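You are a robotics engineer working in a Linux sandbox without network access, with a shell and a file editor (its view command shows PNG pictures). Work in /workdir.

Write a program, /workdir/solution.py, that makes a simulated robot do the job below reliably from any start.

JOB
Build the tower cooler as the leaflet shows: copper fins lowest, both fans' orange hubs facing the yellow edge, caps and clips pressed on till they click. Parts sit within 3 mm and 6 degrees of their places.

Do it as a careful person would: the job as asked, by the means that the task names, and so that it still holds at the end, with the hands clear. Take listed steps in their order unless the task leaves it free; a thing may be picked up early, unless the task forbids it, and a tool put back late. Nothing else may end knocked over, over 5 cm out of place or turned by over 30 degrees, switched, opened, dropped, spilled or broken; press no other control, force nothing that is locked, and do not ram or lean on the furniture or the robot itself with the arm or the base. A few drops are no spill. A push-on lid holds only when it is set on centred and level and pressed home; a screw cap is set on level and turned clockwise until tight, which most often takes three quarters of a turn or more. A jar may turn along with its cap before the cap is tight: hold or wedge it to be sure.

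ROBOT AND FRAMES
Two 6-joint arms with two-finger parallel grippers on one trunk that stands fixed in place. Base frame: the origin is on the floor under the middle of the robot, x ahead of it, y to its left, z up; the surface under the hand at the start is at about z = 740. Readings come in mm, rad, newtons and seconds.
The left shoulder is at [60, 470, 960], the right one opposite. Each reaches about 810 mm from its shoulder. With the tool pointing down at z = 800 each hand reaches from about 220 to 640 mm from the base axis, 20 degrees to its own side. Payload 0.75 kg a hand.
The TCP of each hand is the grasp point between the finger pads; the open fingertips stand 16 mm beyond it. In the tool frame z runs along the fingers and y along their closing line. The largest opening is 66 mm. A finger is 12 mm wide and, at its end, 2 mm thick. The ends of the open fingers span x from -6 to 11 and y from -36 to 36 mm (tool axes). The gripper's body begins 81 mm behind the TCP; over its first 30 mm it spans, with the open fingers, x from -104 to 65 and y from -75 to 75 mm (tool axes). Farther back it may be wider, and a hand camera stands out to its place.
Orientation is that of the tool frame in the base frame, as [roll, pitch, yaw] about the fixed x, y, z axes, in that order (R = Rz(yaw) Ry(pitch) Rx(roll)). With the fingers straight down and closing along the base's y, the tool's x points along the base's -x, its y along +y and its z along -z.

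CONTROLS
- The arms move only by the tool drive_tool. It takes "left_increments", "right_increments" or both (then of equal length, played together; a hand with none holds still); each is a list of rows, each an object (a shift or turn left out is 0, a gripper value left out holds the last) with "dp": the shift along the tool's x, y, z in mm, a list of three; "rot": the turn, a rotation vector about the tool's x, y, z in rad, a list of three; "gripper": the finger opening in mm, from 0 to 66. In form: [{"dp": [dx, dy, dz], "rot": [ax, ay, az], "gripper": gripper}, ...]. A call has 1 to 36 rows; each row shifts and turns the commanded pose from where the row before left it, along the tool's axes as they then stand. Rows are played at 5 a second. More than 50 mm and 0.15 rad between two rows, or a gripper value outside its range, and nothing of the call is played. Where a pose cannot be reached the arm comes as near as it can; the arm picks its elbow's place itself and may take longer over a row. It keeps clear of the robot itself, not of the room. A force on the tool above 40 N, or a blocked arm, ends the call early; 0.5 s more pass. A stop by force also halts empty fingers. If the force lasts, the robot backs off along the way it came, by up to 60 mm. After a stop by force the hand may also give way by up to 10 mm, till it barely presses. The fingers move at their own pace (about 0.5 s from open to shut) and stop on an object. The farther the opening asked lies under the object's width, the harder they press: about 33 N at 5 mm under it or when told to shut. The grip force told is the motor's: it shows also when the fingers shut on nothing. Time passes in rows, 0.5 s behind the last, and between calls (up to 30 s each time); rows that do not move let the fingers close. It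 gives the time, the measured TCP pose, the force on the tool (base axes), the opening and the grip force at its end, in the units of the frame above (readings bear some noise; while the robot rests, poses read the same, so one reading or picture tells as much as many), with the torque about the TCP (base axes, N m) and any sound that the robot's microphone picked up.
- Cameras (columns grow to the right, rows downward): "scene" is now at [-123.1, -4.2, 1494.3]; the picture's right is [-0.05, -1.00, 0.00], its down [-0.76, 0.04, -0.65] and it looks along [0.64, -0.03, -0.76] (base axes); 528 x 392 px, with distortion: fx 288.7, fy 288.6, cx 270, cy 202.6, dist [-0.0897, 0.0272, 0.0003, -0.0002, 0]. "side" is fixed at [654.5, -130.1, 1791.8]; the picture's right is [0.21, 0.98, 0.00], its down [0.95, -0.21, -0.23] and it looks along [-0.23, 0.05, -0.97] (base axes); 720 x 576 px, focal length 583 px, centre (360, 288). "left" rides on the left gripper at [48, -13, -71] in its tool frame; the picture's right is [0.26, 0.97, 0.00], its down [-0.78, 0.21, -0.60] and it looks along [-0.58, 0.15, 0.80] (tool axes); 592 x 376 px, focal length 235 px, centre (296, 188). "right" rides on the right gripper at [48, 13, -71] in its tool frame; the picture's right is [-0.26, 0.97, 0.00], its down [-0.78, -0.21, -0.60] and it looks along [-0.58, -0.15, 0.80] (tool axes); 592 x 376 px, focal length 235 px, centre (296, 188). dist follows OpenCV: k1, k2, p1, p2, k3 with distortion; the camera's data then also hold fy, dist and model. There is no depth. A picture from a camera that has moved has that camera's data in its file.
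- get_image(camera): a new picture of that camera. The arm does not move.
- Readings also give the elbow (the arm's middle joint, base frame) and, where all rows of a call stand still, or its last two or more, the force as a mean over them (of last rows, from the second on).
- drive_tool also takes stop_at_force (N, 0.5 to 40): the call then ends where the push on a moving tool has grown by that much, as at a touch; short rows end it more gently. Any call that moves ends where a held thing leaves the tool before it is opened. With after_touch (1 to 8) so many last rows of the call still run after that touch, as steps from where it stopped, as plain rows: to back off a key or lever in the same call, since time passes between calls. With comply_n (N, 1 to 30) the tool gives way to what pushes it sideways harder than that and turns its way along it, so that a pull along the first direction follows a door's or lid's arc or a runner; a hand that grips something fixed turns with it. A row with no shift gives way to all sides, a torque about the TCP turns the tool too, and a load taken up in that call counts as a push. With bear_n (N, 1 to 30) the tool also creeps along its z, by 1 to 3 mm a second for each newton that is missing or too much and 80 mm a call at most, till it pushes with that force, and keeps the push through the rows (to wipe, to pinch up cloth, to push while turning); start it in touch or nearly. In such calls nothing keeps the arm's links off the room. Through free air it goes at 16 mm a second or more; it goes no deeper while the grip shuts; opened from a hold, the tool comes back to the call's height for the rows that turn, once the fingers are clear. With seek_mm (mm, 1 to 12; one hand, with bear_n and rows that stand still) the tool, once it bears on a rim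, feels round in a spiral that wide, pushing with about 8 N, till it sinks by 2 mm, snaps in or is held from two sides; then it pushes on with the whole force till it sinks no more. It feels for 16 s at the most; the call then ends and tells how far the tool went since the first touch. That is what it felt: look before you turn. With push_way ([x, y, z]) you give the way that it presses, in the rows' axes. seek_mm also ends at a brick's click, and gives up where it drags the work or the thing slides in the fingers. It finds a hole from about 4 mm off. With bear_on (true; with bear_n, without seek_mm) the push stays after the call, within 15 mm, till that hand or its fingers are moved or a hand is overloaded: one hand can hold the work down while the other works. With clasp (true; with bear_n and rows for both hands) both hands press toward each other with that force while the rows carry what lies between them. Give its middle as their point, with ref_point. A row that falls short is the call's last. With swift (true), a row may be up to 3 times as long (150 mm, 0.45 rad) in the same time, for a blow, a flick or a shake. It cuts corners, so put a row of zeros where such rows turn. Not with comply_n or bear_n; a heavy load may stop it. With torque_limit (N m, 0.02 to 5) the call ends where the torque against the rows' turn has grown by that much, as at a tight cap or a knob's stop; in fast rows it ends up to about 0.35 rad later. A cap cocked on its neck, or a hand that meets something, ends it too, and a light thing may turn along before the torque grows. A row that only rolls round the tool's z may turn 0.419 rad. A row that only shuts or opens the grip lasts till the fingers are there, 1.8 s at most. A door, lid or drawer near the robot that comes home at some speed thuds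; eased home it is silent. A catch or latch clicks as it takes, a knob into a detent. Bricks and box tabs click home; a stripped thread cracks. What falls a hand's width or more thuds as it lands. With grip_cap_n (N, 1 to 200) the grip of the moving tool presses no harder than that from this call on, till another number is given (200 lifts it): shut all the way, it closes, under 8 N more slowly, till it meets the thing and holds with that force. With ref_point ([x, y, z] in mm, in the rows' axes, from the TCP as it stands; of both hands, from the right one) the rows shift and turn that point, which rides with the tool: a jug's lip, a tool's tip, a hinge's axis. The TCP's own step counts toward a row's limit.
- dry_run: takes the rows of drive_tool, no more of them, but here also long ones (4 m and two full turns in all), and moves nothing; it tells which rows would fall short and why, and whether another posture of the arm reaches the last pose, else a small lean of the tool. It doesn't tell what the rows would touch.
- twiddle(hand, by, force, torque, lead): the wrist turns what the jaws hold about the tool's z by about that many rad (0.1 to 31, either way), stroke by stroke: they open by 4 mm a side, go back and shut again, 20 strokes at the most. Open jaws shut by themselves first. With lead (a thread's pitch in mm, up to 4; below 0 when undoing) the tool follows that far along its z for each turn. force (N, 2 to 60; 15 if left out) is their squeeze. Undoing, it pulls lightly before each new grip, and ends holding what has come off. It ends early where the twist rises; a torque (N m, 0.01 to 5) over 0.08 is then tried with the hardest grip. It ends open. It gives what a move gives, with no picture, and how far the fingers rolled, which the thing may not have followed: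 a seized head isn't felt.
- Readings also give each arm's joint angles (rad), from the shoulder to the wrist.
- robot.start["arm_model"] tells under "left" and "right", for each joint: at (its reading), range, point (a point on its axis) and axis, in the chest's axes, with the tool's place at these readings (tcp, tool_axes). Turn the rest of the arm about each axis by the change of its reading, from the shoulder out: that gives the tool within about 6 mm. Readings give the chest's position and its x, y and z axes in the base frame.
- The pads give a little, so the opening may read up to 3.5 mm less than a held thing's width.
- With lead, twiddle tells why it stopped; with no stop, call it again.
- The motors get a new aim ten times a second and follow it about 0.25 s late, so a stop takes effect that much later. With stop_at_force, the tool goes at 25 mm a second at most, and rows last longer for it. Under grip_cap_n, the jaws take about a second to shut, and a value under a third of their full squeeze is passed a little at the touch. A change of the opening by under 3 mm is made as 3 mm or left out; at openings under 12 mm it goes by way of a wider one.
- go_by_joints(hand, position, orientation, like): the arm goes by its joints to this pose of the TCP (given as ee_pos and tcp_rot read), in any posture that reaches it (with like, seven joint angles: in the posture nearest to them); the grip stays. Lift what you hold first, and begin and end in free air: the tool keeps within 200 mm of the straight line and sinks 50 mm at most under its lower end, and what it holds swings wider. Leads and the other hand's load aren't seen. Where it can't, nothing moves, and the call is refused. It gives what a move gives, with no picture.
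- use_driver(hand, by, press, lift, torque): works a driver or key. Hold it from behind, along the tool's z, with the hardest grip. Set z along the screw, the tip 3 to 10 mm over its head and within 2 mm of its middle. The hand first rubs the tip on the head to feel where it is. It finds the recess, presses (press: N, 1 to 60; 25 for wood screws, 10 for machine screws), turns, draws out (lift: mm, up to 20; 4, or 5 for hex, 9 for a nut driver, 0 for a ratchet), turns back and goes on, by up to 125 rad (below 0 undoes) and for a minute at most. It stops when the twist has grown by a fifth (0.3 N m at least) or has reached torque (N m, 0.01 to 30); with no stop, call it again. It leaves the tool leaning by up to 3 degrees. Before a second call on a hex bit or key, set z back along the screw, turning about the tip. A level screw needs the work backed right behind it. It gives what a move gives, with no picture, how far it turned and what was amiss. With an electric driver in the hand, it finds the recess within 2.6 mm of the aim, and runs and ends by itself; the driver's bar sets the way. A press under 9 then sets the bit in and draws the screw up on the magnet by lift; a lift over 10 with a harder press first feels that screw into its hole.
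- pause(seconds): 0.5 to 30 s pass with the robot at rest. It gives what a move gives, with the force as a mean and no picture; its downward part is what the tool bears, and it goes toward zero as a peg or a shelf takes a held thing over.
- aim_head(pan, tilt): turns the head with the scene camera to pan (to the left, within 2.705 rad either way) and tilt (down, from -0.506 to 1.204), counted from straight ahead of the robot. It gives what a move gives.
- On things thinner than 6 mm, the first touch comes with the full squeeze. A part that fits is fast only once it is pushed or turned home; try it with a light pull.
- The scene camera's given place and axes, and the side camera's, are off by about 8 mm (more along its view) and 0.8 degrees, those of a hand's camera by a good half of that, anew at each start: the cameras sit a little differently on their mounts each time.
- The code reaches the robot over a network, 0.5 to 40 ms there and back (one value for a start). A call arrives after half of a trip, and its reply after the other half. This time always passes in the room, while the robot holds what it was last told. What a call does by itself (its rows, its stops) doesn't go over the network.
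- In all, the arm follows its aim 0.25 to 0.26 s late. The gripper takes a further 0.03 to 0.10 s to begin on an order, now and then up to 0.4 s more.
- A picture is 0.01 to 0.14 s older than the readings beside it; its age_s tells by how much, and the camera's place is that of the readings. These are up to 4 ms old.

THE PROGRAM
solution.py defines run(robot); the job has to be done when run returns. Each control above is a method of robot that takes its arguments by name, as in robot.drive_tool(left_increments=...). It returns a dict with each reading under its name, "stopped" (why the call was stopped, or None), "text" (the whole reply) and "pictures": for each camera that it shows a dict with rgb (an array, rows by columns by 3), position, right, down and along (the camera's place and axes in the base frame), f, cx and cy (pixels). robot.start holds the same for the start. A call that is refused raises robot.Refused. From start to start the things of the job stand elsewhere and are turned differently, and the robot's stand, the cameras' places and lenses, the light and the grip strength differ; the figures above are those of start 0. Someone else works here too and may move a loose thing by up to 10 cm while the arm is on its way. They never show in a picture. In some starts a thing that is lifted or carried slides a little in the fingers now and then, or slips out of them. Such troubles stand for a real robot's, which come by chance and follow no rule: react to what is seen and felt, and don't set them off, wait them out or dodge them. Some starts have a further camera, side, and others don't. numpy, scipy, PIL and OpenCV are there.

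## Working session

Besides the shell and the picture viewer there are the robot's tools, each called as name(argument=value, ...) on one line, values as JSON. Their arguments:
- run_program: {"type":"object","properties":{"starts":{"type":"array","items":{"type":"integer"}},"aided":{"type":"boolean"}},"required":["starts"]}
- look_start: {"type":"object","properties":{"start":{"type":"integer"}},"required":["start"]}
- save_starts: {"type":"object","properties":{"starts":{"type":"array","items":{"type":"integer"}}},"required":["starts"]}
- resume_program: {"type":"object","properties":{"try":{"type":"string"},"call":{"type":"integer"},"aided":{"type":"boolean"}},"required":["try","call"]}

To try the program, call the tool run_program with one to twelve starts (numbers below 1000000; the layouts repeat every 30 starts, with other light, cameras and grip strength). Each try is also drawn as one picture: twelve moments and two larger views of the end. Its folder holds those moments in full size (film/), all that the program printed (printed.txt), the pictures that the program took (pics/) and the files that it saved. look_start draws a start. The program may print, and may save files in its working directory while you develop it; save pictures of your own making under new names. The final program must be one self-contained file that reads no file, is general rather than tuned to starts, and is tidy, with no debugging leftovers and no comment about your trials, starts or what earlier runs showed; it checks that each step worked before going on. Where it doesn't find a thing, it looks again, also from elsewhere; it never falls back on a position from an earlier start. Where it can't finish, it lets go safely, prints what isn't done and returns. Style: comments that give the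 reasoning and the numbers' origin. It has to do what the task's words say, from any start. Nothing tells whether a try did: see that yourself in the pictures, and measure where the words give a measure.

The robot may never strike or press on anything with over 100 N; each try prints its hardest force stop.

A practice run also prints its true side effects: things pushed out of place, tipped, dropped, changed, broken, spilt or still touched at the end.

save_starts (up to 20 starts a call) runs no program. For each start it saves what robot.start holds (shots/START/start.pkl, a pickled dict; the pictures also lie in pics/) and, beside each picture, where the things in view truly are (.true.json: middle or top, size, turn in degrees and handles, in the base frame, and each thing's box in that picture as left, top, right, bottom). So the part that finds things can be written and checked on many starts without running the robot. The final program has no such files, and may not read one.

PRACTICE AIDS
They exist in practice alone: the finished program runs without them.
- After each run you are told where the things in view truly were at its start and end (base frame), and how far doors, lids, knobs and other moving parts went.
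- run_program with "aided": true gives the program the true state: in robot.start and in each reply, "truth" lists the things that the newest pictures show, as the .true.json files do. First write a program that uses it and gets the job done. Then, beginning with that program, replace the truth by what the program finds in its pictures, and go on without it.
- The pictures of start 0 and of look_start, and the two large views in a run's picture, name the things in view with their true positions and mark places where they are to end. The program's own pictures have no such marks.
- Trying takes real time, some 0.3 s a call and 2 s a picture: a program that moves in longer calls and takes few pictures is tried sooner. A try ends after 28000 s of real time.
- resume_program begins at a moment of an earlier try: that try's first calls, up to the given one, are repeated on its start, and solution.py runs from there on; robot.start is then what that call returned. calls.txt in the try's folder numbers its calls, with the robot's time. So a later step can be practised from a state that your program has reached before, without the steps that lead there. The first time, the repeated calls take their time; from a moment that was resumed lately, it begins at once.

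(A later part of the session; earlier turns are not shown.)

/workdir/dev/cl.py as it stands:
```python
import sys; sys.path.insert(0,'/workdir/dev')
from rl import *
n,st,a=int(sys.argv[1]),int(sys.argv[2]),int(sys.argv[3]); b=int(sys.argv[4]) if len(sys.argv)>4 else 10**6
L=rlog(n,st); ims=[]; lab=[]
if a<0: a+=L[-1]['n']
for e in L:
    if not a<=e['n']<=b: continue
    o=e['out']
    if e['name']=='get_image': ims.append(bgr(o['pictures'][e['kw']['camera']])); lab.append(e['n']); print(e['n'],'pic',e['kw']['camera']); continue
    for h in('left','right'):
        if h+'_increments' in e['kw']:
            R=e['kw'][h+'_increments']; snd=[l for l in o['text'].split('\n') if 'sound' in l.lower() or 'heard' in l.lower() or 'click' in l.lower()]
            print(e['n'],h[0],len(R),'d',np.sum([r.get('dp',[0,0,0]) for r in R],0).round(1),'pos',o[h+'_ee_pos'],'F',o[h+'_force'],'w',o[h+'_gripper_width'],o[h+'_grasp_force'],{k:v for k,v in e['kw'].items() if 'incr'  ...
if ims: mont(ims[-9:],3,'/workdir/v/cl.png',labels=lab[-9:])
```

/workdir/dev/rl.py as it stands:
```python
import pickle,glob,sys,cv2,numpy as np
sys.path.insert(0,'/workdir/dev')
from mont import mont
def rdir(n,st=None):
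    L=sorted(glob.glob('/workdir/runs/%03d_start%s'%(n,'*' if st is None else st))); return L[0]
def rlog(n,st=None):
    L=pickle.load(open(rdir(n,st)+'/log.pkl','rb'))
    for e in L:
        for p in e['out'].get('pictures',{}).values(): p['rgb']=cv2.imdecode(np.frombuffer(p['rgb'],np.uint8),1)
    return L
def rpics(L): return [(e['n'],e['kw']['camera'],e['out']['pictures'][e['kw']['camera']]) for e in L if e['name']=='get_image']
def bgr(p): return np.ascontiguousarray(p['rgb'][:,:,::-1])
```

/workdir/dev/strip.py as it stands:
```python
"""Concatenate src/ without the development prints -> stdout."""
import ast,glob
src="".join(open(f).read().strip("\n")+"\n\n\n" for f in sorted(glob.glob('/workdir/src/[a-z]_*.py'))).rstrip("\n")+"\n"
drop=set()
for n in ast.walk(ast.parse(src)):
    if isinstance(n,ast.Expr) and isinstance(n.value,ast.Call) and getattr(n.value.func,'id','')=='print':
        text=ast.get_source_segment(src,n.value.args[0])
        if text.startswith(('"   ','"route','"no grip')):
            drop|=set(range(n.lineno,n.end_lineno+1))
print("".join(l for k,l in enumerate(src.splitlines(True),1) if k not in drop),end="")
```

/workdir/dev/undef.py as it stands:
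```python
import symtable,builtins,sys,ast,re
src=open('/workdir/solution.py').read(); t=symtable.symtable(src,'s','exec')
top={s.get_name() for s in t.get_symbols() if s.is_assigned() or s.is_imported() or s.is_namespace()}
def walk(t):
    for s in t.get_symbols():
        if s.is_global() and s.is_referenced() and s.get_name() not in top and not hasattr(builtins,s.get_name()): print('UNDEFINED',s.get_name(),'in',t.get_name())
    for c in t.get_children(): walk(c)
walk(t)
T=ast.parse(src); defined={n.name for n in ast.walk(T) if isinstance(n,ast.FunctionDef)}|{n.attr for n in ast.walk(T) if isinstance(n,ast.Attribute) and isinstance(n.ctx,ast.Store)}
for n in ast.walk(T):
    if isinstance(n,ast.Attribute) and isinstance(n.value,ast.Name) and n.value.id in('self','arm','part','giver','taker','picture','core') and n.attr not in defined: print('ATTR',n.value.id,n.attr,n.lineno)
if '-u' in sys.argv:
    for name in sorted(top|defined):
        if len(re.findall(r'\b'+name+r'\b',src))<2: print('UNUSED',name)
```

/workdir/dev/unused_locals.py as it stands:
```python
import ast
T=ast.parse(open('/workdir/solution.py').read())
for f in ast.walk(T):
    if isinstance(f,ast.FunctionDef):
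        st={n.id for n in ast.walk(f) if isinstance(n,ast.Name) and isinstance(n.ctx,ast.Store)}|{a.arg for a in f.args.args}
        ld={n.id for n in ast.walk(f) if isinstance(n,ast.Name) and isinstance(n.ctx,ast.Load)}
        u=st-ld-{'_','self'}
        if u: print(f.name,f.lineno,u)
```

```bash
cd /workdir && cut -c1-170 runs/097_start348/debug.txt | head -75; python dev/cl.py 97 348 160 222 | cut -c1-150 | grep -v pic | sed -n '1,200p' | grep -E "^(1[6-9]|20)" | head -40
```

```text
 156    measure core 0.36 619 [ 0.44  0.49 -1.64 -0.42 -0.19 -0.82] [0.5  0.07 0.08]
 156 core [347.53   8.95 739.17] 6.5976101289716516 [([350.0, 4.0, 796.0], 6.0, 0, [740.0, 852.0])] [([356.0, 75.0, 753.0], 6.0, 25, [740.0, 767.0]), ([348.0, -3.0, 973.0
 156   STEP 2 copper
 157    heard: thud
 163    examine copper [352.32  79.83 753.45] 26 [[(0.88, True), (0.88, False)], [(0.92, True)], [(0.9, True)]] 0.0
 165    measure copper 0.97 192 [-1.78  0.26  0.02 -0.22 -0.32  0.21] [1. 1.]
 167    measure copper 0.94 173 [-0.07  0.01 -0.22 -0.04  0.19 -0.06] [1.   0.89]
 171 Once more, as the fingers met something beside the copper.
 174    measure copper 0.93 180 [ 0.73  0.73 -0.12  0.47 -0.01 -0.1 ] [0.92 0.92]
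 176    measure copper 0.91 136 [ 0.09 -0.12 -0.08  0.11  0.27  0.16] [0.92 0.89]
 180 Once more, as the fingers met something beside the copper.
 187    examine copper [354.25  80.15 757.75] 42 [[(0.93, True), (0.93, False)], [(0.91, True)], [(0.93, True)]] 0.0
 187    push along copper [39.79 -3.07 -2.7  -0.   -0.   -0.  ]
 199    examine copper [356.77  80.4  753.93] 25 [[(0.91, True), (0.91, False)], [(0.94, True)], [(0.89, True)]] 0.0
 199    push along copper [ 13.06 -55.26  26.26  -0.15 -18.61 -39.08]
 205 Once more, as the copper had to be pushed free.
 212    examine copper [355.32  92.86 744.93] 0 [[(0.89, True), (0.88, False)], [(0.92, True)], [(0.97, True)]] 0.0
 212    push along copper [-11.91  61.11   0.     0.     0.   -41.78]
 220    measure copper 0.95 208 [ 4.81  1.97  0.12 -0.    0.02 10.58] [1. 1.]
 222    measure copper 0.95 208 [0.59 0.26 0.06 0.01 0.11 0.03] [1. 1.]
 224    measure copper 0.93 208 [ 0.17  0.2  -0.1  -0.01  0.08  0.06] [1. 1.]
 228    pick copper left pitch 0 skew 0 miss [-2.45  0.53 -0.99] width 42.9 44.1 26.0
 230    load copper 0.87 189 [-0.15  0.03 -0.23 -0.22  0.76 -0.13]
 232    load copper 0.86 189 [ 0.01 -0.01 -0.01  0.11 -0.03  0.  ]
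 232    measure core 0.57 308 [ 0.98 -0.79 -0.34 -0.29  0.26 -0.15] [0.42 0.29 0.42]
 239    hover h 2 miss [ 0.42 -1.64  8.3 ]
 240    sinks to 50.5: 65.5 [-1.68 -2.47  0.97 -0.55  0.17] False
 243    load copper 0.83 188 [-0.37  0.1   2.58  1.05  0.58  0.26]
 243    measure core 0.62 88 [-0.01  0.65  0.99  0.05 -0.2  -0.68] [1.   0.14 0.17]
 250    hover h 2 miss [ 0.73 -1.03  7.95]
 251    sinks to 50.5: 66.7 [-3.55 -4.81  1.35 -0.76  0.22] False
 254    load copper 0.82 189 [-0.09  0.04  0.46  0.83  0.73 -0.03]
 254    measure core 0.29 244 [-0.16 -0.34 -0.77  0.02  0.01  0.04] [0.67 0.21 0.25]
 254 Once more, as the core is not where it was.
 258    load copper 0.86 189 [-0.03  0.03  0.17  0.33  0.08  0.03]
 260    put miss [ 0.83 -0.69 -0.25]
 264    measure copper 0.93 208 [ 0.08 -0.03 -0.12 -0.02 -0.06 -0.02] [1.   0.94]
 266    measure core 0.51 631 [-1.86  0.57 -0.04  0.04  0.04  0.21] [0.5  0.14 0.83]
 268    measure core 0.43 611 [-2.11 30.21 -1.14  0.12 -0.05  0.39] [0. 0. 0.]
 270    measure core 0.51 615 [-1.71  0.82  0.6   0.1   0.18  0.15] [0.5  0.14 0.83]
 273    measure core 0.58 475 [-0.39 -0.25 -0.37 -0.29 -0.37  0.12] [0.33 0.64 0.75]
 275    measure core 0.55 361 [-1.53 -0.52  0.47  0.01 -0.1   0.34] [0.5  0.29 0.42]
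 277    measure core 0.2 330 [117.85  97.23   0.36  -0.04  -0.16 -37.87] [0.33 0.43 0.25]
 279    measure core 0.0 0 [-120.1   -98.08   -0.01    0.02   -0.09  -29.85] [0.5 0.5 0.5]
 281    measure core 0.0 0 [-120.31  -98.25   -0.01    0.01   -0.09   -9.95] [0.5 0.5 0.5]
 283    measure core 0.34 57 [  54.58 -112.04    0.29   -0.01   -0.08   20.44] [0.5  0.43 0.42]
 285    measure core 0.79 89 [-1.99  8.59  0.13  0.01 -0.09  0.58] [0.5  0.29 0.58]
 285 route 94 -> 56 [('r', array([336.,   0.]))]
 287    measure core 0.54 515 [ 2.01 -9.34 -1.66 -0.26 -0.25 -0.27] [0.5  0.14 0.58]
 289    measure core 0.49 480 [-2.16  0.03  0.42 -0.08  0.49  0.28] [0.33 0.14 0.83]
 289 Once more, as the core is not where it was.
 293    measure core 0.5 614 [-2.01  1.35  1.95  0.35  0.46 -0.22] [0.5  0.14 0.83]
 295    measure core 0.41 616 [-1.98 30.96  1.33  0.33  0.51  0.05] [0. 0. 0.]
 297    measure core 0.49 615 [-1.85  1.18  2.    0.43  0.51 -0.19] [0.5  0.14 0.83]
 300    measure core 0.58 472 [-0.5   0.31  0.99 -0.02 -0.18 -0.23] [0.33 0.79 0.75]
 302    measure core 0.53 360 [-1.26  0.64  0.98  0.34  0.44 -0.42] [0.5  0.5  0.42]
 304    measure core 0.19 292 [107.87  89.12   2.34   0.24   0.21 -20.85] [0.33 0.36 0.25]
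 306    measure core 0.0 0 [-119.88  -96.81    1.8     0.21    0.28  -19.9 ] [0.5 0.5 0.5]
 308    measure core 0.0 0 [-120.49  -97.3     1.8     0.21    0.28  -19.9 ] [0.5 0.5 0.5]
 310    measure core 0.46 26 [  43.82 -108.68    1.11    0.29    0.2    19.04] [0.5  0.43 0.5 ]
 312    measure core 0.81 83 [-2.02  8.89  1.76  0.26  0.25  0.28] [0.5  0.29 0.58]
 312 route 94 -> 56 [('r', array([336.,  -0.]))]
 314    measure core 0.54 519 [ 1.85 -8.81 -1.88 -0.31 -0.18 -0.2 ] [0.5  0.14 0.67]
 316    measure core 0.5 490 [-1.84  0.06 -0.06 -0.02  0.32  0.21] [0.5  0.14 0.67]
 320    pick core right pitch 15 skew 0 miss [0.32 0.1  0.41] width 23.8 23.6 25.8
 324    hauled 13 [ -6. -12.  -0.] lift 8 width 24.4
 327    measure core 0.76 487 [ 1.77  5.    0.13 -0.02 -0.08  5.13] [0.83 0.14 0.67]
 327 route 37 -> 27 []
 330    measure copper 0.96 208 [ 0.06  0.32  0.24  0.02  0.05 -0.07] [1. 1.]
 332    measure copper 0.92 208 [-0.12 -0.34 -0.5  -0.03 -0.07  0.03] [1.   0.97]
 336    pick copper left pitch 0 skew 0 miss [-0.57  0.02  0.24] width 42.9 44.1 26.0
 338    load copper 0.89 190 [-0.21  0.02 -0.19 -0.12 -0.01  0.03]
 339    heard: thud
 339 Once more, as the left arm stopped in row 7 (left hand): the held thing left the tool.
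 347    examine copper [363.02 288.04 745.4 ] 0 [[(0.91, True), (0.9, False)], [(0.97, True)], [(0.9, True)]] 0.0
160 l 8 d [25.7 40.7 83.7] pos [343.7, 113.2, 916.3] F [2.6, -3.1, -1.0] w 0.0 12.7   
162 l 10 d [-20.7 -86.6 -34.7] pos [358.8, 27.3, 961.9] F [-2.7, 4.6, -1.7] w 0.0 12.7   
164 l 9 d [-58.5 103.3 103.9] pos [360.0, 99.8, 836.2] F [-0.2, -0.4, 0.4] w 65.7 0.1   
166 l 6 d [-17.1 -13.1  49.4] pos [386.0, 86.8, 787.0] F [-2.4, 1.6, 0.7] w 65.7 0.1   
168 l 1 d [1.5 8.6 7.6] pos [387.9, 87.4, 779.9] F [-0.1, 0.9, 0.6] w 65.7 0.0   
169 l 1 d [0.1 3.2 6.2] pos [388.5, 87.0, 776.3] F [0.1, 2.9, 5.7] w 65.7 0.0   
170 l 1 d [-0.1  3.5  5.2] pos [388.9, 86.5, 776.2] F [-1.1, 6.0, 14.2] w 66.0 1.3   
171 l 1 d [-0.1  0.4  0.9] pos [389.2, 86.2, 776.2] F [-2.5, 5.2, 14.3] w 66.0 0.3   
172 l 12 d [  21.1  -69.8 -139.8] pos [385.6, 86.6, 906.8] F [0.0, 0.4, -2.5] w 65.7 0.1   
173 l 32 d [ 23.9 -21.3  68.5] pos [378.7, 112.0, 838.6] F [0.7, -0.5, 1.4] w 65.7 0.0   
175 l 6 d [-17.3   9.9  52.6] pos [380.6, 81.2, 790.3] F [-1.4, 2.1, 1.9] w 65.7 0.1   
177 l 1 d [ 5.7 -8.5  8. ] pos [381.5, 82.4, 784.9] F [0.2, -0.4, 0.8] w 65.7 0.0   
178 l 5 d [-2.8  1.9  7.9] pos [381.7, 82.1, 776.3] F [-4.5, 5.6, 9.0] w 66.0 1.1   
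179 l 1 d [ 2.5 -4.8  5.2] pos [383.0, 80.6, 776.2] F [-5.1, 6.0, 15.5] w 66.0 1.2   
180 l 1 d [-1.1 -3.4  1.7] pos [383.3, 80.6, 776.0] F [-3.9, 6.7, 14.9] w 65.7 0.9   
181 l 13 d [ -19.2   70.1 -139.7] pos [380.5, 80.7, 907.3] F [0.9, 1.0, -2.2] w 65.7 0.1   
182 l 16 d [-21.3 -28.3 -82.6] pos [334.2, 78.4, 1001.5] F [-2.2, 4.0, -1.5] w 0.0 20.3   
184 l 8 d [-34.6 -49.6  53.1] pos [327.5, 16.0, 951.8] F [-3.2, 5.3, -0.6] w 0.0 20.2   
186 l 10 d [  2.9 111.5 -10.7] pos [329.6, 120.3, 949.9] F [3.2, -3.6, 0.4] w 0.0 20.3   
188 l 17 d [ 69.6 -37.1 155.2] pos [299.2, 82.3, 802.0] F [0.3, 0.1, 2.0] w 0.0 20.2   
189 l 5 d [-2.2  2.1 12.1] pos [300.8, 80.3, 787.9] F [-0.5, 2.9, 0.5] w 0.0 20.8   
190 l 1 d [8.7 0.  7.7] pos [300.5, 79.6, 781.3] F [-0.2, 0.3, 0.8] w 0.0 20.2   
191 l 1 d [-0.8  2.1  3.2] pos [299.4, 81.8, 775.6] F [-1.5, 2.7, 1.1] w 0.0 20.8   
192 l 18 d [-50.   73.8  13.9] pos [386.6, 78.1, 778.3] F [-2.4, 2.7, 3.5] w 0.0 20.2 {'stop_at_force': 20}  
193 l 6 d [-16.6  -0.3 -31.9] pos [386.5, 79.5, 800.5] F [0.2, -0.4, -1.8] w 0.0 20.2   
194 l 9 d [ -50.6  -20.  -180.4] pos [377.3, 78.6, 1005.5] F [-2.9, 3.6, -1.1] w 0.0 20.3   
196 l 7 d [47.5 19.4 79.7] pos [348.3, 115.9, 915.1] F [3.2, -3.4, 0.0] w 0.0 20.4   
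198 l 10 d [-20.2 -88.4 -35.1] pos [363.7, 28.5, 961.8] F [-3.9, 4.2, -1.3] w 0.0 20.6   
200 l 22 d [125.2  42.3 125.6] pos [346.2, 84.7, 796.7] F [0.5, -0.4, 1.4] w 0.0 20.4   
201 l 5 d [ 9.7  1.5 10.4] pos [347.8, 87.1, 782.0] F [0.0, -0.9, 0.9] w 0.0 20.1   
202 l 1 d [4.7 0.2 5.1] pos [347.5, 89.4, 775.3] F [0.1, -0.9, 1.7] w 0.0 20.4   
203 l 1 d [-3.8  1.8  3.2] pos [346.9, 90.6, 771.8] F [-2.2, 4.6, 5.9] w 0.0 20.8   
204 l 15 d [ 59.2   4.1 -41.1] pos [343.0, 158.6, 770.9] F [1.9, -1.9, -1.3] w 0.0 20.5 {'stop_at_force': 20}  
205 l 6 d [-13.   -1.7 -20.2] pos [343.5, 159.0, 795.7] F [2.0, -1.2, -3.0] w 0.0 20.1   
206 l 11 d [-60.7   2.7 -91. ] pos [339.9, 156.2, 898.7] F [-0.5, 0.1, -1.9] w 0.0 20.2   
207 l 10 d [-38.2 -35.9 -77.8] pos [318.8, 139.6, 1003.0] F [-2.1, 3.4, -1.0] w 0.0 21.0   
209 l 7 d [-92.5 -53.9  74.1] pos [351.4, 34.0, 929.9] F [-2.2, 4.4, -0.4] w 0.0 20.2   
```

View /workdir/v/cl.png

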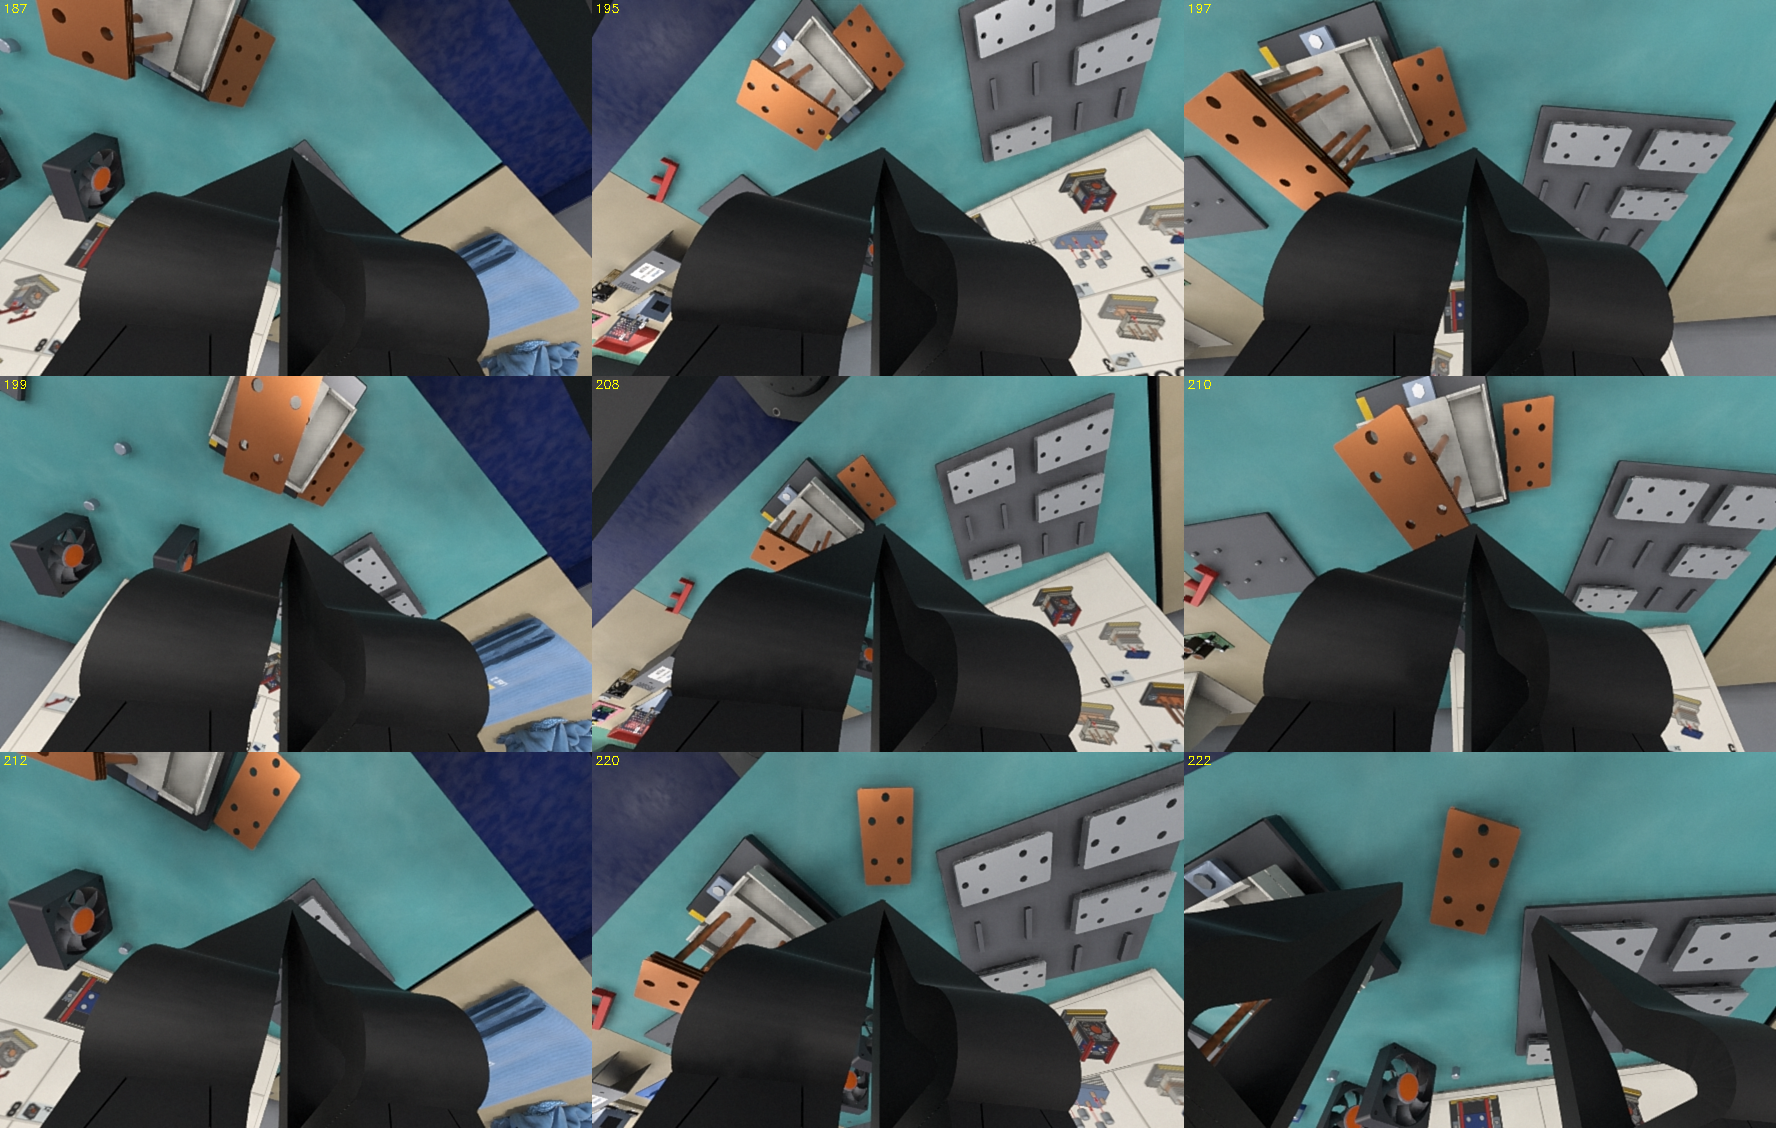

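```bash
cd /workdir && cp -r src src_v21 && ./mk.sh && cp solution.py prod_v6.py && wc solution.py && python dev/undef.py -u 2>&1 | head -20 && python dev/unused_locals.py 2>&1 | head -20; cat mk.sh
```

```text
  2967  21904 167058 solution.py
#!/bin/bash
# mk.sh exp/eN.py  -> experiment build ; no arg -> production build (development prints stripped)
cd /workdir; if [ -n "$1" ]; then cat src/[a-z]_*.py exp/logger.py $1 > solution.py; else python dev/strip.py > solution.py; fi; python -m py_compile solution.py
python dev/undef.py
```

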